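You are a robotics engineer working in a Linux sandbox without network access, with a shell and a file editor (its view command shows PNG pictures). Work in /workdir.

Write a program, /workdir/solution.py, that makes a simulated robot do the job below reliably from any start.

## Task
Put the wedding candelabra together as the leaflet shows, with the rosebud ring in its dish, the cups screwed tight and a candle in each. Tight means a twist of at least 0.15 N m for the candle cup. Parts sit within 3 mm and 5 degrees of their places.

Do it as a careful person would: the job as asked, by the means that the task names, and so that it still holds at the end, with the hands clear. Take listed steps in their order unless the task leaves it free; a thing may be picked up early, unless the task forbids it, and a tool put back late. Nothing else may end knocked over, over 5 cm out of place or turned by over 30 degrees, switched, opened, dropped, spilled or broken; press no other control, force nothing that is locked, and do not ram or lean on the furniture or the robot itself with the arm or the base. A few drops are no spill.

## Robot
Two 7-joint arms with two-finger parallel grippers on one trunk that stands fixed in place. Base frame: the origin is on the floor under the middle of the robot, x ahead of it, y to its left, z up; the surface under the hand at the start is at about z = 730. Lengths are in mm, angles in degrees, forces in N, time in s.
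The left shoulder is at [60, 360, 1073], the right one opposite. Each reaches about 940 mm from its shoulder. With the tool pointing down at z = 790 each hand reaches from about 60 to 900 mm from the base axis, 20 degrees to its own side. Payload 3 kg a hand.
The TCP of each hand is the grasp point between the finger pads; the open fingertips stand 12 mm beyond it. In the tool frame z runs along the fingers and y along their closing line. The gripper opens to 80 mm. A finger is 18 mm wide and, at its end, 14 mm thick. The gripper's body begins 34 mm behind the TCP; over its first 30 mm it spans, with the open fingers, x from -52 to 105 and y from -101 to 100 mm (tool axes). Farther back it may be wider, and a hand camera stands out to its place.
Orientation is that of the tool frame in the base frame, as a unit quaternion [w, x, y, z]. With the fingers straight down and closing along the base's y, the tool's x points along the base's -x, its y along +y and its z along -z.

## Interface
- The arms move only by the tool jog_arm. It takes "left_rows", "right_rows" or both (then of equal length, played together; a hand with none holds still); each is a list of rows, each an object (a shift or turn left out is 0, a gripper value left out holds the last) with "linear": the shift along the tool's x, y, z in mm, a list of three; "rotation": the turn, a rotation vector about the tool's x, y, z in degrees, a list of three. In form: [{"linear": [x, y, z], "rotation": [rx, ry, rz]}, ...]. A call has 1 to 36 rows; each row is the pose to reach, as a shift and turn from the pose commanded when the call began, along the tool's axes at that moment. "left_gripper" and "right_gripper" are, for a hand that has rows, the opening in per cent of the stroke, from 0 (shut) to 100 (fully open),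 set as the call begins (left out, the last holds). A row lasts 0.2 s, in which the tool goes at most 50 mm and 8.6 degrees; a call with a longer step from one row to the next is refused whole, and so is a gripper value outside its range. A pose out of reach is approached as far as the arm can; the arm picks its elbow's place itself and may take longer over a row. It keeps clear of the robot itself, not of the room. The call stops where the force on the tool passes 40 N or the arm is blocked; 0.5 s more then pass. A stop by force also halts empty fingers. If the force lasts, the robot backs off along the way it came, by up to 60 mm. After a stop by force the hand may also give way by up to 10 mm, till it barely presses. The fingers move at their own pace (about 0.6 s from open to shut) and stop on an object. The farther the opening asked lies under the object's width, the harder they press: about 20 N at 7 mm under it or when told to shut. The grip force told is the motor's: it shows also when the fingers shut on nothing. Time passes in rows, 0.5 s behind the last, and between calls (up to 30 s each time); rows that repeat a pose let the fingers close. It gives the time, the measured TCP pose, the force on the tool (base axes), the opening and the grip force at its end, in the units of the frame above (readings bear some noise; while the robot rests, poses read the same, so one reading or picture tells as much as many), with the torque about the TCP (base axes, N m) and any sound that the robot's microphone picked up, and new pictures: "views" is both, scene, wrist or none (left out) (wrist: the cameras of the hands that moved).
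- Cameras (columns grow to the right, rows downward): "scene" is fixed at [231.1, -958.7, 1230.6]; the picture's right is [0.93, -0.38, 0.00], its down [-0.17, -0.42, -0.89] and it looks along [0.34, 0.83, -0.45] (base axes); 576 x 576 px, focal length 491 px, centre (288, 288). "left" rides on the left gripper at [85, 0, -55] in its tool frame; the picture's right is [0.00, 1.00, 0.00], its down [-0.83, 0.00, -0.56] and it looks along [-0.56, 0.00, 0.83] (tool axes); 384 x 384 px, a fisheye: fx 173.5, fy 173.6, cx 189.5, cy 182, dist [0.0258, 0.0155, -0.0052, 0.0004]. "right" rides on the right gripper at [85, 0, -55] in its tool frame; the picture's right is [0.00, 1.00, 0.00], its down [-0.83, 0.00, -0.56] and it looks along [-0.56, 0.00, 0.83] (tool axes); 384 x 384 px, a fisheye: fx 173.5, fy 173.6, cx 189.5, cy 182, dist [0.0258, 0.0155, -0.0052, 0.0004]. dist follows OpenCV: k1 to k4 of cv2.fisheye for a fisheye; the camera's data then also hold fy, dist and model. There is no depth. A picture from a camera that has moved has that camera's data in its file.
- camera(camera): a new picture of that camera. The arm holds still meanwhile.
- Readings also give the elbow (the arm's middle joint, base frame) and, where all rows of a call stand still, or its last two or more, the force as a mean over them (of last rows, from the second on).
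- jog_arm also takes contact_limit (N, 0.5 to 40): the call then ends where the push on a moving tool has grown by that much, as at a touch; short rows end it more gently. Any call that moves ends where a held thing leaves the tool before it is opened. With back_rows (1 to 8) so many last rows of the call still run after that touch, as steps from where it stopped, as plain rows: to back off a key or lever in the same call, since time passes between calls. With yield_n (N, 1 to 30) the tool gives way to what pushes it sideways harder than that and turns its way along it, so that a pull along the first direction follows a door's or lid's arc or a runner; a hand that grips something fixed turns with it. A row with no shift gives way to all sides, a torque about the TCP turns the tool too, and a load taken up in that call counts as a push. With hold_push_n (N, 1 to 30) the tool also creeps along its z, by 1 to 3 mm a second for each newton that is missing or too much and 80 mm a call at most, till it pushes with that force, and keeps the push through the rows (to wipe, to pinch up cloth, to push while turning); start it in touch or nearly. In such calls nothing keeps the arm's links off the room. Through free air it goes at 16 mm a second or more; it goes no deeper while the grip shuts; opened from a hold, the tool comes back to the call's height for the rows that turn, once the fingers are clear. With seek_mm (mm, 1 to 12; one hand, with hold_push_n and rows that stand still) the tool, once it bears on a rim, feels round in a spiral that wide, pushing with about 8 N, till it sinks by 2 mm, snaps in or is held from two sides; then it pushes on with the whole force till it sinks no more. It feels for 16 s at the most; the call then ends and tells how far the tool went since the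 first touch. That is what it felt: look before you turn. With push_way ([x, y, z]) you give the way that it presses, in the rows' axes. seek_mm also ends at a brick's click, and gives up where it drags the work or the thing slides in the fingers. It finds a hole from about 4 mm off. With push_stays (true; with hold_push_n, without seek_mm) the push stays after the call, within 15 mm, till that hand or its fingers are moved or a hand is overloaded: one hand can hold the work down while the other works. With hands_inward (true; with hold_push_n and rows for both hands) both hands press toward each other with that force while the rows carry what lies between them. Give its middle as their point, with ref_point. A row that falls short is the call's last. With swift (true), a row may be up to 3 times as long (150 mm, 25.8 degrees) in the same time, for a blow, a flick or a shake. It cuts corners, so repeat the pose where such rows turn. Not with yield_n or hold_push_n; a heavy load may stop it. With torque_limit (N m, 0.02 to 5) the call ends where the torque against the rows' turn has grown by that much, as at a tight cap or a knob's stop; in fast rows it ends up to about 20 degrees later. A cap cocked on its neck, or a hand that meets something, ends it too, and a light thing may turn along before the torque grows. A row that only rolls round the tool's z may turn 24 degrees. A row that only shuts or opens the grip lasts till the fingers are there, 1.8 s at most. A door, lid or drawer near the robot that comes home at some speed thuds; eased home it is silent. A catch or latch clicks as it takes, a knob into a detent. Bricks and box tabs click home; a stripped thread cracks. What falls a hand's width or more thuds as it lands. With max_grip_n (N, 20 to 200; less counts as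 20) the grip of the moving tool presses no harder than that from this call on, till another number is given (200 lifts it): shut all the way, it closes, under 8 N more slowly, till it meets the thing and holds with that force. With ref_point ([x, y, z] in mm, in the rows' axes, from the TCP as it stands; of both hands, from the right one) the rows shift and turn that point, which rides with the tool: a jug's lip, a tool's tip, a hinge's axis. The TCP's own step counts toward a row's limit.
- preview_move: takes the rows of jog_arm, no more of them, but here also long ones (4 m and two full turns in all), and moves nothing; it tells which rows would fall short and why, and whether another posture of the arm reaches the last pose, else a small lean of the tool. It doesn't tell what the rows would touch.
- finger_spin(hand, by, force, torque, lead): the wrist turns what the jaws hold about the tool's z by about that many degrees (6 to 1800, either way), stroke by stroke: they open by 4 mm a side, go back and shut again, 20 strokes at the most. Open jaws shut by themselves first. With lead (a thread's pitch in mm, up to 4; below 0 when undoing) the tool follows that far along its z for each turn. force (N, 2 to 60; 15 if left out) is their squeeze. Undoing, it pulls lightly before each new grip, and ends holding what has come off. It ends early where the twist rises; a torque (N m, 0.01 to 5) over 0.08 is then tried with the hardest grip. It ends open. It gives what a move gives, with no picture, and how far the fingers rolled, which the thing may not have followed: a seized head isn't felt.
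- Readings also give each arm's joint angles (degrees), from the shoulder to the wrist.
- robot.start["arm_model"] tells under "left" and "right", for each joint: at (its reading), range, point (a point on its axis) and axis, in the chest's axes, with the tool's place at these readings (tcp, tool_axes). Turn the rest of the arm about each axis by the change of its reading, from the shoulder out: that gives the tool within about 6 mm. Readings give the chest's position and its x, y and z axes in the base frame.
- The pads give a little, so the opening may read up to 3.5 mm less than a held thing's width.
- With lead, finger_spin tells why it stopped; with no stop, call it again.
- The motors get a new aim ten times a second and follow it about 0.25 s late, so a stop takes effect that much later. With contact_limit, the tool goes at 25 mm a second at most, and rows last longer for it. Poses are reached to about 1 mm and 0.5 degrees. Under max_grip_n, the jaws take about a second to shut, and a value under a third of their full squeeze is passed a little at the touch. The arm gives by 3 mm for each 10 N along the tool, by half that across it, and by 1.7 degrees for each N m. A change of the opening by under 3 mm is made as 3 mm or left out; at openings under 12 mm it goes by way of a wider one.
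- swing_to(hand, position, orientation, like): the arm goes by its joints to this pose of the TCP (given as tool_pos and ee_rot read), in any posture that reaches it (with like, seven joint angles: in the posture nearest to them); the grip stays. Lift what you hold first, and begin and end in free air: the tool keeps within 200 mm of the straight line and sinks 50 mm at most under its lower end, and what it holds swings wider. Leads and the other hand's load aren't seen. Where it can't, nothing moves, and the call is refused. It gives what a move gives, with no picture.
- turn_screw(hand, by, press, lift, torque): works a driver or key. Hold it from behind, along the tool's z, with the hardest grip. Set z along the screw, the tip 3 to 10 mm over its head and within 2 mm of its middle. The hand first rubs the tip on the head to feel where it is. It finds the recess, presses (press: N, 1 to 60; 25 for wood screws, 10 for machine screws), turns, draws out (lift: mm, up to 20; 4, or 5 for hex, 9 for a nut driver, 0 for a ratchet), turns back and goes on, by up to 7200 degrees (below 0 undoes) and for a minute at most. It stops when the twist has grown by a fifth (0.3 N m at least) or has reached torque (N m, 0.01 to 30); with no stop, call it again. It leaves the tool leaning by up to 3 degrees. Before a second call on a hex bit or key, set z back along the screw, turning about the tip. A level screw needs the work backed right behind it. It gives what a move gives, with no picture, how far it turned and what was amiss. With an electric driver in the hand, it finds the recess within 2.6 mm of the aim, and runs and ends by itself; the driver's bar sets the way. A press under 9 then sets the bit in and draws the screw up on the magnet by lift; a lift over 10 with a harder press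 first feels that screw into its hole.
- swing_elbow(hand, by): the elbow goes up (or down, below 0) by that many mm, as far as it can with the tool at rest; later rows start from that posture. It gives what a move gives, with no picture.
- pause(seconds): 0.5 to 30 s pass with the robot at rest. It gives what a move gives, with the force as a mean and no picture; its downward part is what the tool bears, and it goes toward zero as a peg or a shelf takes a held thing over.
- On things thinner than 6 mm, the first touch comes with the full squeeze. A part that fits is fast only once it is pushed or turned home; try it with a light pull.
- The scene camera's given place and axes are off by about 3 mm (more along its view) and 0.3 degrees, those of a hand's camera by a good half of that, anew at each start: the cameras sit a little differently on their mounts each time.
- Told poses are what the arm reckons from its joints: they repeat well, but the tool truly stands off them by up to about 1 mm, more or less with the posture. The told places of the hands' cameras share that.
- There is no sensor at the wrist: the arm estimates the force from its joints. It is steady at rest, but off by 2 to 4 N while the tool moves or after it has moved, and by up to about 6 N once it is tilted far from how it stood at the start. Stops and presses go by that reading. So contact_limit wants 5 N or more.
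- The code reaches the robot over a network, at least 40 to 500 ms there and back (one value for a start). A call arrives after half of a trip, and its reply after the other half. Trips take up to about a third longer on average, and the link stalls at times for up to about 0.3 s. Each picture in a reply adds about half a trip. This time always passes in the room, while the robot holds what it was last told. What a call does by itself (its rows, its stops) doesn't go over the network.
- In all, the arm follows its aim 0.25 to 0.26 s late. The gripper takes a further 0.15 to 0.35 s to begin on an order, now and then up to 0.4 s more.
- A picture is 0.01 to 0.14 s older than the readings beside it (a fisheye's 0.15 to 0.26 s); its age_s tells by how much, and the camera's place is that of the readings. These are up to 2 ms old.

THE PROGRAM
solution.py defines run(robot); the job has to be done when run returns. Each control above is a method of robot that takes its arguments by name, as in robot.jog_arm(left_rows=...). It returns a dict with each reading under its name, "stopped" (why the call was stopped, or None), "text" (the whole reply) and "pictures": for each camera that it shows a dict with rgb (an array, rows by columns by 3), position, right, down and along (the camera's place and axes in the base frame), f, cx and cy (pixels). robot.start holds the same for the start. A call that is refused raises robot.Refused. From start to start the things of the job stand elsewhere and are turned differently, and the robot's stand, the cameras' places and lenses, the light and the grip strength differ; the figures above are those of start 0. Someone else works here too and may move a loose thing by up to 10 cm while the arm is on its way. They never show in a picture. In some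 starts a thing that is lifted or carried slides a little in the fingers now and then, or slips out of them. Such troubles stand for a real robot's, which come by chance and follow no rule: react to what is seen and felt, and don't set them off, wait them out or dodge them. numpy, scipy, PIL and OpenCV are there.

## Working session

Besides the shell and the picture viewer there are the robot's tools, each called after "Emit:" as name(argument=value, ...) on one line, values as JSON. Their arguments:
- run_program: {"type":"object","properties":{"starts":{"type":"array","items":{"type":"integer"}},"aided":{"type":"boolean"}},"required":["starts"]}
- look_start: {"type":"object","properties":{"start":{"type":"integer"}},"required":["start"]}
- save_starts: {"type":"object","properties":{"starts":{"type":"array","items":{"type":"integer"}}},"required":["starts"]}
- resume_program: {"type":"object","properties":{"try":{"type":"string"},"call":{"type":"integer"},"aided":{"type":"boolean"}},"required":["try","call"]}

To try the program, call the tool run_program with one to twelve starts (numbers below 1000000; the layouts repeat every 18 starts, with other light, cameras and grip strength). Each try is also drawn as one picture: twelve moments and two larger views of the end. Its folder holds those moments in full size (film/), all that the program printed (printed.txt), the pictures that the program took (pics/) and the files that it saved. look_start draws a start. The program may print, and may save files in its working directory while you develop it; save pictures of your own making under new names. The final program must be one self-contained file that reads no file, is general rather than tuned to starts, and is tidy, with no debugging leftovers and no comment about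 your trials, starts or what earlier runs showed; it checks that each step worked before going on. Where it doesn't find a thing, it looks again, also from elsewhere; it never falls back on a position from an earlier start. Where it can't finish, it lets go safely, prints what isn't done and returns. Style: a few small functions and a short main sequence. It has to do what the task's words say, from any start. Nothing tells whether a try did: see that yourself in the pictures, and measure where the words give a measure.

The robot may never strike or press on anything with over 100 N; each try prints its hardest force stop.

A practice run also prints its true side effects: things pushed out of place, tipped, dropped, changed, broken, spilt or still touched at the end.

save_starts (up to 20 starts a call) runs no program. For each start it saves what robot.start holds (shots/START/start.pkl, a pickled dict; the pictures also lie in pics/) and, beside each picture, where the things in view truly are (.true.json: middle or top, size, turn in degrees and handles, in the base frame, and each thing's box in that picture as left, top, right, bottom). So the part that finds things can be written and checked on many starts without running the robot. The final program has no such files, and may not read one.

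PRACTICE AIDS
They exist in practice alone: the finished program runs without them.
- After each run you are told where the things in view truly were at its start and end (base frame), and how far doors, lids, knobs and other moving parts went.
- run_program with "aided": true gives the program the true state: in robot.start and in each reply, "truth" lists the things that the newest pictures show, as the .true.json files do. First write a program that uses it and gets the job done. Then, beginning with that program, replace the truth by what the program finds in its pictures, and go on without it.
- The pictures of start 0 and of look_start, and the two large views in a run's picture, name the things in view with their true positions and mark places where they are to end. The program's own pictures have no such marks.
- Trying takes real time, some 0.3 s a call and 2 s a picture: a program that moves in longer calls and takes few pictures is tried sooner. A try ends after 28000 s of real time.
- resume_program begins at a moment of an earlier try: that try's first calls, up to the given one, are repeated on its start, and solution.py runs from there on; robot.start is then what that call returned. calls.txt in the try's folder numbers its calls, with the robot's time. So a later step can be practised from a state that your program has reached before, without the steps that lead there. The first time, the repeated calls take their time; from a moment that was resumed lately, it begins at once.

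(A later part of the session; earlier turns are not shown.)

Emit:
run_program(starts=[112,113,114,115,116,117,118,119,120,121,122,123])

```text
start 112: the program ran to its end; ended at 1183 s after 609 calls; force stops 0; side effects: none; picture: runs/032_start112/film.png
truly, at the start (base frame, mm): candelabra foot middle [564.0, 10.0, 789.0], turned -87.0 degrees; flower dish middle [571.0, 163.0, 738.0], turned -109.0 degrees; rosebud ring middle [717.0, 142.0, 742.0], turned 34.0 degrees; column sleeve middle [594.0, 289.0, 757.0], turned 173.0 degrees; candelabra arm bar middle [633.0, -441.0, 745.0], turned 116.0 degrees; drip pan middle [877.0, -290.0, 736.0], turned -5.0 degrees; taper candle middle [667.0, -125.0, 793.0], turned -74.0 degrees; drip pan middle [439.0, -250.0, 736.0], turned 163.0 degrees; taper candle middle [685.0, -188.0, 793.0], turned -74.0 degrees; drip pan middle [576.0, -263.0, 736.0], turned 172.0 degrees; taper candle middle [703.0, -250.0, 793.0], turned -74.0 degrees; candle cup middle [744.0, 33.0, 744.0], turned -23.0 degrees; candle cup middle [452.0, 85.0, 744.0], turned 130.0 degrees; candle cup middle [480.0, -114.0, 744.0], turned -169.0 degrees; canopy pole middle [655.0, 390.0, 813.0], turned -90.0 degrees; yellow potted plant middle [560.0, 374.0, 766.0], turned -90.0 degrees
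truly, at the end (base frame, mm): candelabra foot middle [483.0, 288.0, 789.0], turned -60.0 degrees; flower dish middle [483.0, 288.0, 770.0], turned -142.0 degrees; rosebud ring middle [483.0, 288.0, 777.0], turned 155.0 degrees; column sleeve middle [483.0, 288.0, 792.0], turned -117.0 degrees; candelabra arm bar middle [483.0, 288.0, 834.0], turned -149.0 degrees; drip pan middle [550.0, 328.0, 847.0], turned 39.0 degrees; taper candle middle [416.0, 247.0, 913.0], turned -74.0 degrees; drip pan middle [417.0, 248.0, 847.0], turned 167.0 degrees; taper candle middle [483.0, 288.0, 913.0], turned -14.0 degrees; drip pan middle [483.0, 288.0, 847.0], turned 178.0 degrees; taper candle middle [550.0, 328.0, 913.0], turned 151.0 degrees; candle cup middle [550.0, 328.0, 861.0], turned -72.0 degrees; candle cup middle [416.0, 248.0, 861.0], turned -72.0 degrees; candle cup middle [483.0, 288.0, 861.0], turned 91.0 degrees; tealight holder middle [420.0, -700.0, 741.0], turned -90.0 degrees; purple potted plant middle [560.0, 530.0, 766.0], turned -90.0 degrees
The candelabra is put together.

start 113: the program ran to its end; ended at 1224 s after 567 calls; force stops 0; side effects: none; picture: runs/032_start113/film.png
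truly, at the start (base frame, mm): candelabra foot middle [592.0, 33.0, 789.0], turned -94.0 degrees; flower dish middle [609.0, 223.0, 738.0], turned -114.0 degrees; rosebud ring middle [744.0, 306.0, 742.0], turned 90.0 degrees; column sleeve middle [477.0, 284.0, 757.0], turned -5.0 degrees; candelabra arm bar middle [514.0, -293.0, 745.0], turned 178.0 degrees; drip pan middle [601.0, -145.0, 736.0], turned 62.0 degrees; taper candle middle [826.0, -89.0, 793.0], turned -93.0 degrees; drip pan middle [753.0, 115.0, 736.0], turned 48.0 degrees; taper candle middle [822.0, -154.0, 793.0], turned -93.0 degrees; drip pan middle [719.0, -154.0, 736.0], turned -173.0 degrees; taper candle middle [819.0, -219.0, 793.0], turned -93.0 degrees; candle cup middle [708.0, 18.0, 744.0], turned -87.0 degrees; candle cup middle [714.0, -86.0, 744.0], turned 161.0 degrees; candle cup middle [484.0, -22.0, 744.0], turned 21.0 degrees; yellow potted plant middle [610.0, 424.0, 766.0], turned -90.0 degrees; canopy pole middle [705.0, 440.0, 813.0], turned -90.0 degrees
truly, at the end (base frame, mm): candelabra foot middle [438.0, 152.0, 789.0], turned -73.0 degrees; flower dish middle [438.0, 152.0, 770.0], turned -38.0 degrees; rosebud ring middle [438.0, 153.0, 777.0], turned 169.0 degrees; column sleeve middle [438.0, 152.0, 792.0], turned -4.0 degrees; candelabra arm bar middle [438.0, 152.0, 834.0], turned -163.0 degrees; drip pan middle [438.0, 151.0, 847.0], turned 17.0 degrees; taper candle middle [513.0, 175.0, 913.0], turned 48.0 degrees; drip pan middle [364.0, 129.0, 847.0], turned -17.0 degrees; taper candle middle [363.0, 128.0, 913.0], turned -73.0 degrees; drip pan middle [512.0, 175.0, 847.0], turned 106.0 degrees; taper candle middle [438.0, 152.0, 913.0], turned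 -43.0 degrees; candle cup middle [363.0, 129.0, 861.0], turned -180.0 degrees; candle cup middle [512.0, 175.0, 861.0], turned -71.0 degrees; candle cup middle [438.0, 152.0, 861.0], turned 34.0 degrees; tealight holder middle [470.0, -650.0, 741.0], turned -90.0 degrees; purple potted plant middle [610.0, 580.0, 766.0], turned -90.0 degrees
The candelabra is put together.

start 114: the program ran to its end; ended at 1341 s after 684 calls; force stops 0; side effects: none; picture: runs/032_start114/film.png
truly, at the start (base frame, mm): candelabra foot middle [697.0, -76.0, 789.0], turned -177.0 degrees; flower dish middle [633.0, 140.0, 738.0], turned 53.0 degrees; rosebud ring middle [559.0, -13.0, 742.0], turned -103.0 degrees; column sleeve middle [791.0, 82.0, 757.0], turned -160.0 degrees; candelabra arm bar middle [628.0, -487.0, 745.0], turned -87.0 degrees; drip pan middle [560.0, -187.0, 736.0], turned -51.0 degrees; taper candle middle [809.0, -206.0, 793.0], turned -92.0 degrees; drip pan middle [422.0, -386.0, 736.0], turned 148.0 degrees; taper candle middle [807.0, -271.0, 793.0], turned -92.0 degrees; drip pan middle [777.0, -465.0, 736.0], turned 53.0 degrees; taper candle middle [805.0, -336.0, 793.0], turned -92.0 degrees; candle cup middle [616.0, -288.0, 744.0], turned -66.0 degrees; candle cup middle [676.0, -279.0, 744.0], turned -53.0 degrees; candle cup middle [717.0, -222.0, 744.0], turned -171.0 degrees; yellow potted plant middle [610.0, 324.0, 766.0], turned -90.0 degrees; canopy pole middle [705.0, 340.0, 813.0], turned -90.0 degrees
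truly, at the end (base frame, mm): candelabra foot middle [409.0, -45.0, 789.0], turned -180.0 degrees; flower dish middle [409.0, -45.0, 770.0], turned 37.0 degrees; rosebud ring middle [408.0, -46.0, 777.0], turned -37.0 degrees; column sleeve middle [408.0, -45.0, 792.0], turned 152.0 degrees; candelabra arm bar middle [409.0, -45.0, 834.0], turned -90.0 degrees; drip pan middle [409.0, -45.0, 847.0], turned -37.0 degrees; taper candle middle [408.0, 33.0, 913.0], turned -16.0 degrees; drip pan middle [409.0, 33.0, 847.0], turned -167.0 degrees; taper candle middle [408.0, -123.0, 913.0], turned -60.0 degrees; drip pan middle [409.0, -123.0, 847.0], turned 113.0 degrees; taper candle middle [408.0, -45.0, 913.0], turned -60.0 degrees; candle cup middle [409.0, -123.0, 861.0], turned -46.0 degrees; candle cup middle [409.0, -45.0, 861.0], turned -30.0 degrees; candle cup middle [409.0, 33.0, 861.0], turned -17.0 degrees; tealight holder middle [470.0, -750.0, 741.0], turned -90.0 degrees; purple potted plant middle [610.0, 480.0, 766.0], turned -90.0 degrees
Setback: the foot didn't come up: stopped in row 6 (left hand): the held thing left the tool; the commanded pose is now the measured one.
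Setback: the ring isn't where it was.
The candelabra is put together.

start 115: the program ran to its end; ended at 1387 s after 607 calls; force stops 0; side effects: none; picture: runs/032_start115/film.png
truly, at the start (base frame, mm): candelabra foot middle [492.0, -20.0, 789.0], turned 169.0 degrees; flower dish middle [544.0, 290.0, 738.0], turned 45.0 degrees; rosebud ring middle [709.0, 237.0, 742.0], turned -141.0 degrees; column sleeve middle [691.0, 88.0, 757.0], turned 57.0 degrees; candelabra arm bar middle [577.0, -369.0, 745.0], turned -14.0 degrees; drip pan middle [691.0, -37.0, 736.0], turned -180.0 degrees; taper candle middle [768.0, -117.0, 793.0], turned -97.0 degrees; drip pan middle [405.0, -188.0, 736.0], turned 26.0 degrees; taper candle middle [760.0, -182.0, 793.0], turned -97.0 degrees; drip pan middle [545.0, -169.0, 736.0], turned -66.0 degrees; taper candle middle [753.0, -246.0, 793.0], turned -97.0 degrees; candle cup middle [746.0, -315.0, 744.0], turned -111.0 degrees; candle cup middle [571.0, -279.0, 744.0], turned -129.0 degrees; candle cup middle [661.0, -135.0, 744.0], turned 50.0 degrees; table number middle [691.0, -632.0, 788.0], turned -90.0 degrees; pink spray rose middle [694.0, -697.0, 801.0], turned -90.0 degrees
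truly, at the end (base frame, mm): candelabra foot middle [438.0, -2.0, 789.0], turned -168.0 degrees; flower dish middle [437.0, -2.0, 770.0], turned -31.0 degrees; rosebud ring middle [436.0, -2.0, 777.0], turned -128.0 degrees; column sleeve middle [437.0, -2.0, 792.0], turned 61.0 degrees; candelabra arm bar middle [438.0, -3.0, 834.0], turned 102.0 degrees; drip pan middle [421.0, 73.0, 847.0], turned 172.0 degrees; taper candle middle [421.0, 74.0, 913.0], turned 163.0 degrees; drip pan middle [437.0, -3.0, 847.0], turned 35.0 degrees; taper candle middle [454.0, -79.0, 913.0], turned -93.0 degrees; drip pan middle [454.0, -79.0, 847.0], turned -21.0 degrees; taper candle middle [438.0, -2.0, 913.0], turned -93.0 degrees; candle cup middle [421.0, 74.0, 861.0], turned -6.0 degrees; candle cup middle [438.0, -2.0, 861.0], turned -8.0 degrees; candle cup middle [454.0, -79.0, 861.0], turned -66.0 degrees; tealight holder middle [420.0, -650.0, 741.0], turned -90.0 degrees; walnut block middle [535.0, -692.0, 745.0], turned -90.0 degrees
Setback: the pan isn't where it was.
The candelabra is put together.

start 116: the program ran to its end; ended at 1215 s after 576 calls; force stops 0; side effects: none; picture: runs/032_start116/film.png
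truly, at the start (base frame, mm): candelabra foot middle [751.0, -32.0, 789.0], turned -171.0 degrees; flower dish middle [656.0, 124.0, 738.0], turned 95.0 degrees; rosebud ring middle [775.0, 250.0, 742.0], turned 2.0 degrees; column sleeve middle [551.0, 270.0, 757.0], turned 99.0 degrees; candelabra arm bar middle [751.0, -460.0, 745.0], turned -59.0 degrees; drip pan middle [539.0, -35.0, 736.0], turned -154.0 degrees; taper candle middle [755.0, -159.0, 793.0], turned -86.0 degrees; drip pan middle [599.0, -263.0, 736.0], turned -162.0 degrees; taper candle middle [759.0, -224.0, 793.0], turned -86.0 degrees; drip pan middle [448.0, -251.0, 736.0], turned -160.0 degrees; taper candle middle [763.0, -289.0, 793.0], turned -86.0 degrees; candle cup middle [675.0, -152.0, 744.0], turned -116.0 degrees; candle cup middle [556.0, -193.0, 744.0], turned 70.0 degrees; candle cup middle [561.0, -405.0, 744.0], turned -103.0 degrees; yellow potted plant middle [610.0, 374.0, 766.0], turned -90.0 degrees; candle rack middle [759.0, -224.0, 747.0], turned -86.0 degrees
truly, at the end (base frame, mm): candelabra foot middle [410.0, 107.0, 789.0], turned -91.0 degrees; flower dish middle [409.0, 107.0, 770.0], turned 170.0 degrees; rosebud ring middle [409.0, 106.0, 777.0], turned 104.0 degrees; column sleeve middle [409.0, 107.0, 792.0], turned 110.0 degrees; candelabra arm bar middle [410.0, 107.0, 834.0], turned -91.0 degrees; drip pan middle [409.0, 107.0, 847.0], turned -132.0 degrees; taper candle middle [412.0, 185.0, 913.0], turned -61.0 degrees; drip pan middle [408.0, 29.0, 847.0], turned -179.0 degrees; taper candle middle [407.0, 28.0, 913.0], turned -61.0 degrees; drip pan middle [411.0, 185.0, 847.0], turned -103.0 degrees; taper candle middle [410.0, 107.0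, 913.0], turned -61.0 degrees; candle cup middle [411.0, 185.0, 861.0], turned 12.0 degrees; candle cup middle [408.0, 29.0, 861.0], turned -61.0 degrees; candle cup middle [410.0, 107.0, 861.0], turned -78.0 degrees; tealight holder middle [470.0, -700.0, 741.0], turned -90.0 degrees; pink potted plant middle [610.0, 452.0, 766.0], turned -90.0 degrees
The candelabra is put together.

start 117: the program ran to its end; ended at 999 s after 560 calls; force stops 0; side effects: none; picture: runs/032_start117/film.png
truly, at the start (base frame, mm): candelabra foot middle [613.0, 84.0, 789.0], turned 15.0 degrees; flower dish middle [616.0, 260.0, 738.0], turned -61.0 degrees; rosebud ring middle [757.0, 248.0, 742.0], turned -102.0 degrees; column sleeve middle [449.0, 163.0, 757.0], turned -47.0 degrees; candelabra arm bar middle [642.0, -398.0, 745.0], turned -92.0 degrees; drip pan middle [642.0, -249.0, 736.0], turned -38.0 degrees; taper candle middle [745.0, -65.0, 793.0], turned -90.0 degrees; drip pan middle [444.0, 51.0, 736.0], turned -36.0 degrees; taper candle middle [745.0, -130.0, 793.0], turned -90.0 degrees; drip pan middle [505.0, -44.0, 736.0], turned 79.0 degrees; taper candle middle [745.0, -195.0, 793.0], turned -90.0 degrees; candle cup middle [740.0, -267.0, 744.0], turned 20.0 degrees; candle cup middle [828.0, -179.0, 744.0], turned -52.0 degrees; candle cup middle [592.0, -76.0, 744.0], turned -31.0 degrees; canopy pole middle [655.0, 490.0, 813.0], turned -90.0 degrees; yellow potted plant middle [560.0, 474.0, 766.0], turned -90.0 degrees
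truly, at the end (base frame, mm): candelabra foot middle [635.0, 104.0, 789.0], turned 14.0 degrees; flower dish middle [635.0, 104.0, 770.0], turned 137.0 degrees; rosebud ring middle [635.0, 104.0, 777.0], turned -69.0 degrees; column sleeve middle [635.0, 104.0, 792.0], turned -67.0 degrees; candelabra arm bar middle [635.0, 104.0, 834.0], turned -166.0 degrees; drip pan middle [560.0, 85.0, 847.0], turned -42.0 degrees; taper candle middle [745.0, -65.0, 793.0], turned -90.0 degrees; drip pan middle [710.0, 123.0, 847.0], turned 86.0 degrees; taper candle middle [745.0, -130.0, 793.0], turned -90.0 degrees; drip pan middle [635.0, 103.0, 847.0], turned 136.0 degrees; taper candle middle [745.0, -195.0, 793.0], turned -90.0 degrees; candle cup middle [559.0, 85.0, 861.0], turned 118.0 degrees; candle cup middle [828.0, -179.0, 744.0], turned -52.0 degrees; candle cup middle [635.0, 104.0, 861.0], turned -114.0 degrees; tealight holder middle [420.0, -600.0, 741.0], turned -90.0 degrees; purple potted plant middle [560.0, 630.0, 766.0], turned -90.0 degrees
Setback: the cup isn't where it was.
Setback: no hand can bring the cup to its place.
Setback: no hand can bring the cup to its place.
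Setback: no hand can bring the cup to its place.
Setback: no hand can bring the cup to its place.
Setback: no hand can bring the cup to its place.
Setback: no hand can bring the cup to its place.
Setback: no hand can bring the cup to its place.
Not done: set on the cup, screw the cup tight, check the ring, set on the candle, set on the candle, set on the candle, check a candle, check a candle, check a candle.

start 118: the program ran to its end; ended at 1240 s after 566 calls; force stops 0; side effects: none; picture: runs/032_start118/film.png
truly, at the start (base frame, mm): candelabra foot middle [730.0, -21.0, 789.0], turned -178.0 degrees; flower dish middle [726.0, 142.0, 738.0], turned -53.0 degrees; rosebud ring middle [830.0, 318.0, 742.0], turned 175.0 degrees; column sleeve middle [670.0, 307.0, 757.0], turned -18.0 degrees; candelabra arm bar middle [756.0, -425.0, 745.0], turned -177.0 degrees; drip pan middle [518.0, 37.0, 736.0], turned -7.0 degrees; taper candle middle [780.0, -161.0, 793.0], turned -70.0 degrees; drip pan middle [662.0, -200.0, 736.0], turned 35.0 degrees; taper candle middle [802.0, -222.0, 793.0], turned -70.0 degrees; drip pan middle [489.0, -92.0, 736.0], turned -12.0 degrees; taper candle middle [824.0, -284.0, 793.0], turned -70.0 degrees; candle cup middle [590.0, 103.0, 744.0], turned -107.0 degrees; candle cup middle [664.0, -303.0, 744.0], turned 25.0 degrees; candle cup middle [853.0, -16.0, 744.0], turned -14.0 degrees; yellow potted plant middle [660.0, 424.0, 766.0], turned -90.0 degrees; canopy pole middle [755.0, 440.0, 813.0], turned -90.0 degrees
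truly, at the end (base frame, mm): candelabra foot middle [483.0, 272.0, 789.0], turned -151.0 degrees; flower dish middle [483.0, 273.0, 770.0], turned 21.0 degrees; rosebud ring middle [484.0, 273.0, 777.0], turned -95.0 degrees; column sleeve middle [483.0, 273.0, 792.0], turned -9.0 degrees; candelabra arm bar middle [483.0, 272.0, 834.0], turned -61.0 degrees; drip pan middle [521.0, 205.0, 847.0], turned 16.0 degrees; taper candle middle [483.0, 273.0, 913.0], turned -30.0 degrees; drip pan middle [483.0, 273.0, 847.0], turned 109.0 degrees; taper candle middle [521.0, 204.0, 913.0], turned -46.0 degrees; drip pan middle [445.0, 340.0, 847.0], turned 15.0 degrees; taper candle middle [445.0, 341.0, 913.0], turned -16.0 degrees; candle cup middle [483.0, 272.0, 861.0], turned -3.0 degrees; candle cup middle [521.0, 204.0, 861.0], turned -91.0 degrees; candle cup middle [445.0, 341.0, 861.0], turned 47.0 degrees; tealight holder middle [520.0, -650.0, 741.0], turned -90.0 degrees; purple potted plant middle [660.0, 580.0, 766.0], turned -90.0 degrees
The candelabra is put together.

start 119: the program ran to its end; ended at 1280 s after 643 calls; force stops 0; side effects: none; picture: runs/032_start119/film.png
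truly, at the start (base frame, mm): candelabra foot middle [527.0, -103.0, 789.0], turned 179.0 degrees; flower dish middle [584.0, 126.0, 738.0], turned 109.0 degrees; rosebud ring middle [714.0, 125.0, 742.0], turned 1.0 degrees; column sleeve middle [660.0, 316.0, 757.0], turned 77.0 degrees; candelabra arm bar middle [706.0, -499.0, 745.0], turned -10.0 degrees; drip pan middle [466.0, 85.0, 736.0], turned -174.0 degrees; taper candle middle [692.0, -215.0, 793.0], turned -82.0 degrees; drip pan middle [746.0, -102.0, 736.0], turned -98.0 degrees; taper candle middle [701.0, -280.0, 793.0], turned -82.0 degrees; drip pan middle [373.0, -314.0, 736.0], turned 19.0 degrees; taper candle middle [711.0, -344.0, 793.0], turned -82.0 degrees; candle cup middle [652.0, -63.0, 744.0], turned 17.0 degrees; candle cup middle [570.0, -268.0, 744.0], turned 123.0 degrees; candle cup middle [680.0, 3.0, 744.0], turned 74.0 degrees; candle rack middle [701.0, -280.0, 747.0], turned -82.0 degrees; canopy pole middle [655.0, 390.0, 813.0], turned -90.0 degrees
truly, at the end (base frame, mm): candelabra foot middle [409.0, -107.0, 789.0], turned 179.0 degrees; flower dish middle [409.0, -107.0, 770.0], turned -177.0 degrees; rosebud ring middle [409.0, -106.0, 777.0], turned 20.0 degrees; column sleeve middle [409.0, -107.0, 792.0], turned 47.0 degrees; candelabra arm bar middle [409.0, -107.0, 834.0], turned 88.0 degrees; drip pan middle [409.0, -107.0, 847.0], turned 152.0 degrees; taper candle middle [406.0, -185.0, 913.0], turned -93.0 degrees; drip pan middle [412.0, -30.0, 847.0], turned -33.0 degrees; taper candle middle [410.0, -107.0, 913.0], turned -87.0 degrees; drip pan middle [406.0, -185.0, 847.0], turned 46.0 degrees; taper candle middle [413.0, -30.0, 913.0], turned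 -62.0 degrees; candle cup middle [406.0, -185.0, 861.0], turned -35.0 degrees; candle cup middle [412.0, -29.0, 861.0], turned 93.0 degrees; candle cup middle [409.0, -107.0, 861.0], turned -28.0 degrees; tealight holder middle [420.0, -700.0, 741.0], turned -90.0 degrees; purple potted plant middle [560.0, 530.0, 766.0], turned -90.0 degrees
Setback: the pan didn't come up: stopped in row 5 (right hand): the held thing left the tool; the commanded pose is now the measured one.
The candelabra is put together.

start 120: the program ran to its end; ended at 1171 s after 577 calls; force stops 0; side effects: none; picture: runs/032_start120/film.png
truly, at the start (base frame, mm): candelabra foot middle [661.0, -25.0, 789.0], turned 88.0 degrees; flower dish middle [490.0, 218.0, 738.0], turned -89.0 degrees; rosebud ring middle [630.0, 273.0, 742.0], turned -30.0 degrees; column sleeve middle [565.0, 92.0, 757.0], turned -54.0 degrees; candelabra arm bar middle [723.0, -392.0, 745.0], turned 5.0 degrees; drip pan middle [641.0, 138.0, 736.0], turned -21.0 degrees; taper candle middle [802.0, -130.0, 793.0], turned -91.0 degrees; drip pan middle [530.0, -19.0, 736.0], turned -180.0 degrees; taper candle middle [802.0, -195.0, 793.0], turned -91.0 degrees; drip pan middle [476.0, -277.0, 736.0], turned 46.0 degrees; taper candle middle [801.0, -260.0, 793.0], turned -91.0 degrees; candle cup middle [567.0, -173.0, 744.0], turned -107.0 degrees; candle cup middle [692.0, -123.0, 744.0], turned 177.0 degrees; candle cup middle [722.0, -242.0, 744.0], turned 7.0 degrees; canopy pole middle [705.0, 440.0, 813.0], turned -90.0 degrees; canopy pole middle [765.0, 440.0, 813.0], turned -90.0 degrees
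truly, at the end (base frame, mm): candelabra foot middle [406.0, 91.0, 789.0], turned 93.0 degrees; flower dish middle [406.0, 91.0, 770.0], turned -116.0 degrees; rosebud ring middle [404.0, 91.0, 777.0], turned -47.0 degrees; column sleeve middle [405.0, 91.0, 792.0], turned -65.0 degrees; candelabra arm bar middle [406.0, 91.0, 834.0], turned 93.0 degrees; drip pan middle [410.0, 13.0, 847.0], turned -19.0 degrees; taper candle middle [402.0, 169.0, 913.0], turned -162.0 degrees; drip pan middle [405.0, 91.0, 847.0], turned 161.0 degrees; taper candle middle [410.0, 14.0, 913.0], turned -87.0 degrees; drip pan middle [401.0, 168.0, 847.0], turned 109.0 degrees; taper candle middle [406.0, 92.0, 913.0], turned -57.0 degrees; candle cup middle [406.0, 91.0, 861.0], turned -27.0 degrees; candle cup middle [402.0, 169.0, 861.0], turned -14.0 degrees; candle cup middle [410.0, 13.0, 861.0], turned -54.0 degrees; tealight holder middle [470.0, -650.0, 741.0], turned -90.0 degrees; pink potted plant middle [610.0, 502.0, 766.0], turned -90.0 degrees
The candelabra is put together.

start 121: the program ran to its end; ended at 1199 s after 652 calls; force stops 0; side effects: none; picture: runs/032_start121/film.png
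truly, at the start (base frame, mm): candelabra foot middle [560.0, -3.0, 789.0], turned 54.0 degrees; flower dish middle [640.0, 173.0, 738.0], turned 102.0 degrees; rosebud ring middle [786.0, 230.0, 742.0], turned -151.0 degrees; column sleeve middle [600.0, 294.0, 757.0], turned 41.0 degrees; candelabra arm bar middle [714.0, -384.0, 745.0], turned -178.0 degrees; drip pan middle [767.0, 114.0, 736.0], turned 137.0 degrees; taper candle middle [815.0, -122.0, 793.0], turned -87.0 degrees; drip pan middle [409.0, -147.0, 736.0], turned -63.0 degrees; taper candle middle [818.0, -187.0, 793.0], turned -87.0 degrees; drip pan middle [700.0, -121.0, 736.0], turned -130.0 degrees; taper candle middle [821.0, -252.0, 793.0], turned -87.0 degrees; candle cup middle [725.0, 15.0, 744.0], turned -97.0 degrees; candle cup middle [402.0, -16.0, 744.0], turned -125.0 degrees; candle cup middle [597.0, -300.0, 744.0], turned -167.0 degrees; yellow potted plant middle [610.0, 424.0, 766.0], turned -90.0 degrees; canopy pole middle [705.0, 440.0, 813.0], turned -90.0 degrees
truly, at the end (base frame, mm): candelabra foot middle [455.0, 168.0, 789.0], turned 91.0 degrees; flower dish middle [455.0, 168.0, 770.0], turned -167.0 degrees; rosebud ring middle [455.0, 168.0, 777.0], turned -42.0 degrees; column sleeve middle [455.0, 168.0, 792.0], turned 24.0 degrees; candelabra arm bar middle [455.0, 168.0, 834.0], turned -179.0 degrees; drip pan middle [533.0, 169.0, 847.0], turned -176.0 degrees; taper candle middle [534.0, 169.0, 913.0], turned 106.0 degrees; drip pan middle [378.0, 166.0, 847.0], turned 13.0 degrees; taper candle middle [377.0, 167.0, 913.0], turned -15.0 degrees; drip pan middle [455.0, 167.0, 847.0], turned 3.0 degrees; taper candle middle [455.0, 168.0, 913.0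], turned -59.0 degrees; candle cup middle [455.0, 168.0, 861.0], turned -112.0 degrees; candle cup middle [377.0, 166.0, 861.0], turned 82.0 degrees; candle cup middle [533.0, 169.0, 861.0], turned -80.0 degrees; tealight holder middle [470.0, -650.0, 741.0], turned -90.0 degrees; purple potted plant middle [610.0, 580.0, 766.0], turned -90.0 degrees
Setback: the right hand didn't get there: stopped in row 4 (right hand): the held thing left the tool; the commanded pose is now the measured one.
The candelabra is put together.

start 122: the program ran to its end; ended at 2255 s after 1366 calls; force stops 0; side effects: none; picture: runs/032_start122/film.png
truly, at the start (base frame, mm): candelabra foot middle [826.0, 78.0, 789.0], turned -171.0 degrees; flower dish middle [665.0, 98.0, 738.0], turned 16.0 degrees; rosebud ring middle [731.0, 334.0, 742.0], turned -11.0 degrees; column sleeve middle [601.0, 377.0, 757.0], turned -147.0 degrees; candelabra arm bar middle [580.0, -218.0, 745.0], turned 0.0 degrees; drip pan middle [622.0, 252.0, 736.0], turned -112.0 degrees; taper candle middle [766.0, -83.0, 793.0], turned -83.0 degrees; drip pan middle [493.0, -69.0, 736.0], turned 98.0 degrees; taper candle middle [773.0, -147.0, 793.0], turned -83.0 degrees; drip pan middle [592.0, -283.0, 736.0], turned -148.0 degrees; taper candle middle [781.0, -212.0, 793.0], turned -83.0 degrees; candle cup middle [669.0, -281.0, 744.0], turned -83.0 degrees; candle cup middle [560.0, 133.0, 744.0], turned -43.0 degrees; candle cup middle [528.0, 67.0, 744.0], turned -146.0 degrees; yellow potted plant middle [660.0, 474.0, 766.0], turned -90.0 degrees; candle rack middle [773.0, -147.0, 747.0], turned -83.0 degrees
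truly, at the end (base frame, mm): candelabra foot middle [642.0, -57.0, 789.0], turned -150.0 degrees; flower dish middle [608.0, -133.0, 746.0], turned 167.0 degrees; rosebud ring middle [648.0, -47.0, 771.0], turned -59.0 degrees; column sleeve middle [601.0, 377.0, 757.0], turned -147.0 degrees; candelabra arm bar middle [580.0, -218.0, 745.0], turned 0.0 degrees; drip pan middle [622.0, 252.0, 736.0], turned -112.0 degrees; taper candle middle [766.0, -83.0, 793.0], turned -83.0 degrees; drip pan middle [493.0, -69.0, 736.0], turned 98.0 degrees; taper candle middle [773.0, -147.0, 793.0], turned -83.0 degrees; drip pan middle [592.0, -283.0, 736.0], turned -148.0 degrees; taper candle middle [781.0, -212.0, 793.0], turned -83.0 degrees; candle cup middle [669.0, -281.0, 744.0], turned -83.0 degrees; candle cup middle [560.0, 133.0, 744.0], turned -43.0 degrees; candle cup middle [528.0, 67.0, 744.0], turned -146.0 degrees; tealight holder middle [520.0, -600.0, 741.0], turned -90.0 degrees; walnut block middle [635.0, -642.0, 745.0], turned -90.0 degrees
Setback: the left hand didn't get there: stopped in row 8 (left hand): the held thing left the tool; the commanded pose is now the measured one.
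Setback: the ring lies off the middle of its dish.
Setback: the ring lies off the middle of its dish.
Setback: the ring lies off the middle of its dish.
Setback: the ring lies off the middle of its dish.
Setback: the ring lies off the middle of its dish.
Setback: the ring lies off the middle of its dish.
Setback: the ring lies off the middle of its dish.
Not done: centre the ring, set on the sleeve, set on the bar, set on the pan, set on the pan, set on the pan, set on the cup, screw the cup tight, set on the cup, screw the cup tight, set on the cup, screw the cup tight, check the ring, set on the candle, set on the candle, set on the candle, check a candle, check a candle, check a candle.

start 123: the program ran to its end; ended at 1481 s after 766 calls; force stops 0; side effects: none; picture: runs/032_start123/film.png
truly, at the start (base frame, mm): candelabra foot middle [670.0, 2.0, 789.0], turned -1.0 degrees; flower dish middle [522.0, 236.0, 738.0], turned -138.0 degrees; rosebud ring middle [682.0, 220.0, 742.0], turned 49.0 degrees; column sleeve middle [789.0, 332.0, 757.0], turned -74.0 degrees; candelabra arm bar middle [720.0, -424.0, 745.0], turned 83.0 degrees; drip pan middle [812.0, 99.0, 736.0], turned -57.0 degrees; taper candle middle [764.0, -118.0, 793.0], turned -121.0 degrees; drip pan middle [591.0, -341.0, 736.0], turned -67.0 degrees; taper candle middle [731.0, -174.0, 793.0], turned -121.0 degrees; drip pan middle [882.0, -340.0, 736.0], turned 135.0 degrees; taper candle middle [698.0, -230.0, 793.0], turned -121.0 degrees; candle cup middle [500.0, -173.0, 744.0], turned 132.0 degrees; candle cup middle [445.0, 0.0, 744.0], turned -91.0 degrees; candle cup middle [805.0, -349.0, 744.0], turned 35.0 degrees; canopy pole middle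 [705.0, 440.0, 813.0], turned -90.0 degrees; yellow potted plant middle [610.0, 424.0, 766.0], turned -90.0 degrees
truly, at the end (base frame, mm): candelabra foot middle [620.0, 59.0, 789.0], turned 16.0 degrees; flower dish middle [620.0, 59.0, 770.0], turned -180.0 degrees; rosebud ring middle [620.0, 58.0, 777.0], turned 25.0 degrees; column sleeve middle [620.0, 59.0, 792.0], turned -130.0 degrees; candelabra arm bar middle [620.0, 59.0, 834.0], turned 106.0 degrees; drip pan middle [599.0, 134.0, 847.0], turned -115.0 degrees; taper candle middle [598.0, 134.0, 913.0], turned -88.0 degrees; drip pan middle [620.0, 59.0, 847.0], turned -38.0 degrees; taper candle middle [642.0, -15.0, 913.0], turned -88.0 degrees; drip pan middle [642.0, -16.0, 847.0], turned 87.0 degrees; taper candle middle [620.0, 59.0, 913.0], turned -88.0 degrees; candle cup middle [642.0, -16.0, 861.0], turned -99.0 degrees; candle cup middle [620.0, 59.0, 861.0], turned -38.0 degrees; candle cup middle [598.0, 134.0, 861.0], turned 133.0 degrees; tealight holder middle [470.0, -650.0, 741.0], turned -90.0 degrees; purple potted plant middle [610.0, 580.0, 766.0], turned -90.0 degrees
Setback: the bar didn't come up: stopped in row 4 (right hand): the held thing left the tool; the commanded pose is now the measured one.
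Setback: the cup didn't come up: stopped in row 6 (left hand): the held thing left the tool; the commanded pose is now the measured one.
The candelabra is put together.
```

```bash
cd /workdir && cat dev/sheet.py; ls runs/032_start122/pics/*.png | wc -l; sed -n 1,200p runs/032_start122/calls.txt | cut -c1-150 | sed -n 50,190p
```

```text
import sys,glob,cv2,numpy as np,os,json
d=sys.argv[1]; a,b=int(sys.argv[2]),int(sys.argv[3]); k=float(sys.argv[4]) if len(sys.argv)>4 else 1.2
ims=[]
for f in sorted(glob.glob(d+'/pics/*.png'),key=lambda f:int(os.path.basename(f).split('_')[0])):
    n=int(os.path.basename(f).split('_')[0])
    if a<=n<=b and 'scene' not in f:
        im=cv2.resize(cv2.imread(f)[:300],None,fx=k,fy=k); j=json.load(open(f[:-3]+'json'))
        cv2.putText(im,os.path.basename(f)[:-4]+' '+str([round(x) for x in j['position']]),(5,16),0,.5,(0,0,255),2); ims.append(im)
c=int(1850/ims[0].shape[1])
while len(ims)%c: ims.append(ims[0]*0)
cv2.imwrite('/workdir/tmp/a.png',np.vstack([np.hstack(ims[i:i+c]) for i in range(0,len(ims),c)]))
274
50 67.2 s jog_arm
51 67.5 s camera
52 72.0 s preview_move
53 77.5 s jog_arm
54 77.9 s preview_move
55 83.2 s jog_arm
56 83.6 s camera
57 84.0 s preview_move
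58 85.7 s jog_arm
59 87.1 s jog_arm
60 87.4 s camera
61 89.0 s jog_arm
62 92.0 s jog_arm
63 93.8 s jog_arm
64 96.0 s jog_arm
65 96.3 s preview_move
66 97.9 s jog_arm
67 99.7 s jog_arm
68 102.5 s jog_arm
69 104.0 s jog_arm
70 105.9 s jog_arm
71 107.5 s jog_arm
72 107.9 s preview_move
73 113.3 s jog_arm
74 113.6 s preview_move
75 116.2 s jog_arm
76 116.5 s camera
77 117.0 s preview_move
78 119.5 s jog_arm
79 119.8 s camera
80 120.3 s preview_move
81 122.2 s jog_arm
82 122.5 s camera
83 122.9 s preview_move
84 125.3 s jog_arm
85 125.6 s camera
86 126.1 s preview_move
87 131.7 s jog_arm
88 132.0 s camera
89 132.4 s preview_move
90 134.8 s jog_arm
91 135.1 s camera
92 135.7 s preview_move
93 141.3 s jog_arm
94 141.6 s preview_move
95 144.1 s jog_arm
96 144.4 s camera
97 144.9 s preview_move
98 147.1 s jog_arm
99 147.4 s camera
100 147.9 s preview_move
101 150.3 s jog_arm
102 150.6 s camera
103 151.0 s preview_move
104 153.0 s jog_arm
105 153.3 s camera
106 153.8 s preview_move
107 156.1 s jog_arm
108 156.4 s camera
109 156.8 s preview_move
110 159.2 s jog_arm
111 159.5 s camera
112 160.0 s preview_move
113 165.6 s jog_arm
114 165.9 s camera
115 166.4 s preview_move
116 168.8 s jog_arm
117 169.1 s camera
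118 169.5 s preview_move
119 171.9 s jog_arm
120 172.2 s camera
121 175.7 s preview_move
122 181.3 s jog_arm
123 181.6 s preview_move
124 186.0 s jog_arm
125 186.3 s camera
126 186.8 s preview_move
127 188.6 s jog_arm
128 188.9 s camera
129 190.5 s jog_arm
130 193.5 s jog_arm
131 199.6 s jog_arm
132 201.6 s jog_arm
133 201.9 s preview_move
134 203.3 s jog_arm
135 204.9 s jog_arm
136 210.4 s jog_arm
137 213.0 s jog_arm
138 214.6 s jog_arm
139 214.9 s camera
140 215.3 s preview_move
141 217.5 s jog_arm
142 218.8 s jog_arm
143 220.2 s jog_arm
144 225.8 s jog_arm
145 231.3 s jog_arm
146 236.9 s jog_arm
147 240.0 s jog_arm
148 241.8 s jog_arm
149 244.2 s jog_arm
150 244.5 s preview_move
151 245.8 s jog_arm
152 248.2 s jog_arm
153 248.5 s camera
154 249.2 s preview_move
155 254.1 s jog_arm
156 260.6 s swing_to
157 260.8 s preview_move
158 265.1 s jog_arm
159 265.5 s camera
160 265.9 s preview_move
161 267.7 s jog_arm
162 268.0 s camera
163 269.5 s jog_arm
164 272.4 s jog_arm
165 278.6 s jog_arm
166 280.5 s jog_arm
167 280.9 s preview_move
168 284.8 s jog_arm
169 285.1 s camera
170 285.6 s preview_move
171 287.8 s jog_arm
172 289.2 s jog_arm
173 290.5 s jog_arm
174 296.1 s jog_arm
175 301.7 s jog_arm
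176 306.9 s jog_arm
177 309.1 s jog_arm
178 310.9 s jog_arm
179 313.2 s jog_arm
180 313.5 s preview_move
181 316.0 s jog_arm
182 316.3 s camera
183 316.7 s preview_move
184 318.1 s jog_arm
185 318.4 s camera
186 319.0 s preview_move
187 324.5 s jog_arm
188 326.1 s jog_arm
189 326.3 s camera
190 326.8 s preview_move
```

View /workdir/runs/032_start122/film.png

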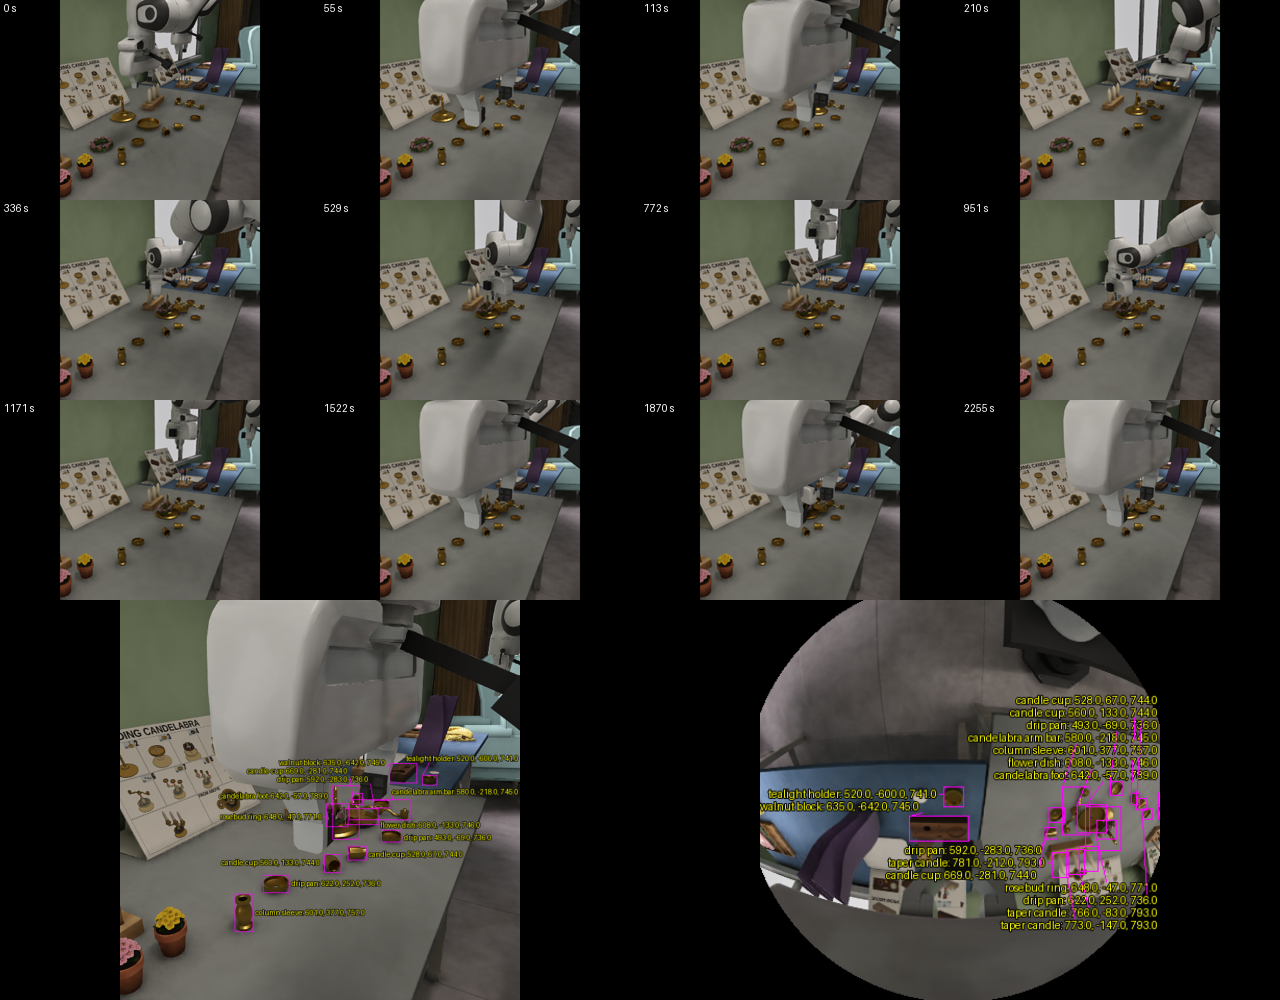

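```bash
cd /workdir && ls runs/032_start122/pics/*.png | sed 's/.*\///' | sort -n | sed -n 20,56p | tr '\n' ' '; grep -n camera runs/032_start122/calls.txt | awk '{print NR": "$0}' | sed -n 17,50p | tr '\n' ';'; python3 dev/sheet.py runs/032_start122 35 46
```

```text
072_left.png 092_left.png 096_left.png 099_left.png 102_left.png 106_left.png 110_left.png 116_right.png 119_right.png 122_right.png 126_right.png 129_right.png 132_right.png 136_right.png 139_right.png 142_right.png 149_left.png 152_left.png 165_left.png 181_left.png 188_left.png 192_left.png 200_left.png 214_left.png 218_left.png 222_left.png 225_left.png 228_left.png 240_left.png 243_left.png 248_left.png 253_left.png 267_left.png 270_left.png 275_left.png 281_left.png 295_left.png 17: 60:60 87.4 s camera;18: 76:76 116.5 s camera;19: 79:79 119.8 s camera;20: 82:82 122.5 s camera;21: 85:85 125.6 s camera;22: 88:88 132.0 s camera;23: 91:91 135.1 s camera;24: 96:96 144.4 s camera;25: 99:99 147.4 s camera;26: 102:102 150.6 s camera;27: 105:105 153.3 s camera;28: 108:108 156.4 s camera;29: 111:111 159.5 s camera;30: 114:114 165.9 s camera;31: 117:117 169.1 s camera;32: 120:120 172.2 s camera;33: 125:125 186.3 s camera;34: 128:128 188.9 s camera;35: 139:139 214.9 s camera;36: 153:153 248.5 s camera;37: 159:159 265.5 s camera;38: 162:162 268.0 s camera;39: 169:169 285.1 s camera;40: 182:182 316.3 s camera;41: 185:185 318.4 s camera;42: 189:189 326.3 s camera;43: 192:192 329.0 s camera;44: 195:195 332.2 s camera;45: 206:206 349.0 s camera;46: 209:209 351.8 s camera;47: 213:213 359.8 s camera;48: 218:218 371.1 s camera;49: 231:231 391.1 s camera;50: 234:234 393.8 s camera;
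```

View /workdir/tmp/a.png

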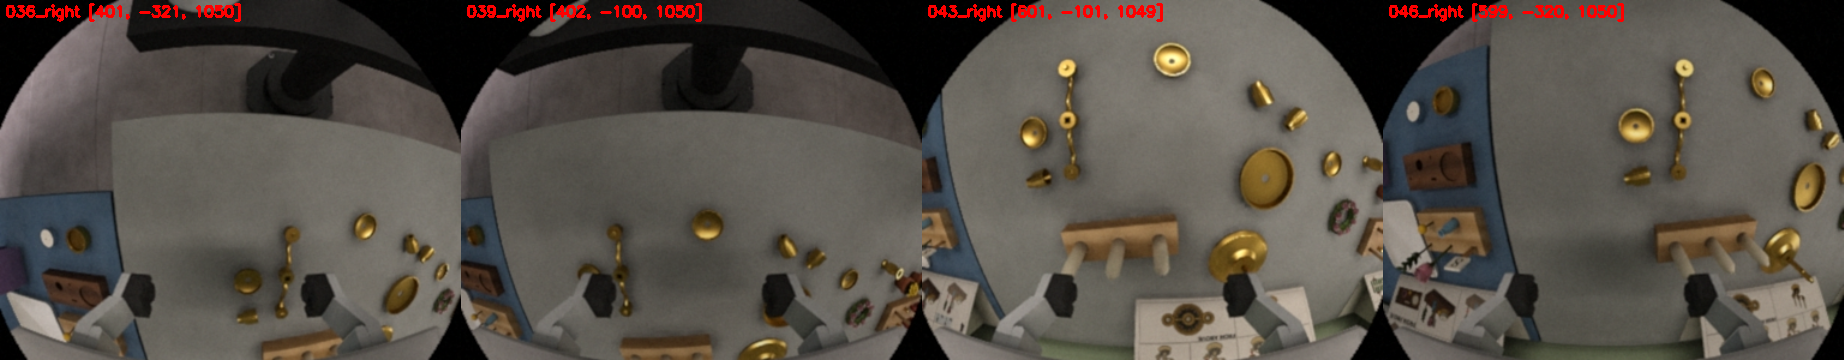

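```bash
cd /workdir && python3 dev/sheet.py runs/032_start122 149 228
```

```text
(no output)
```

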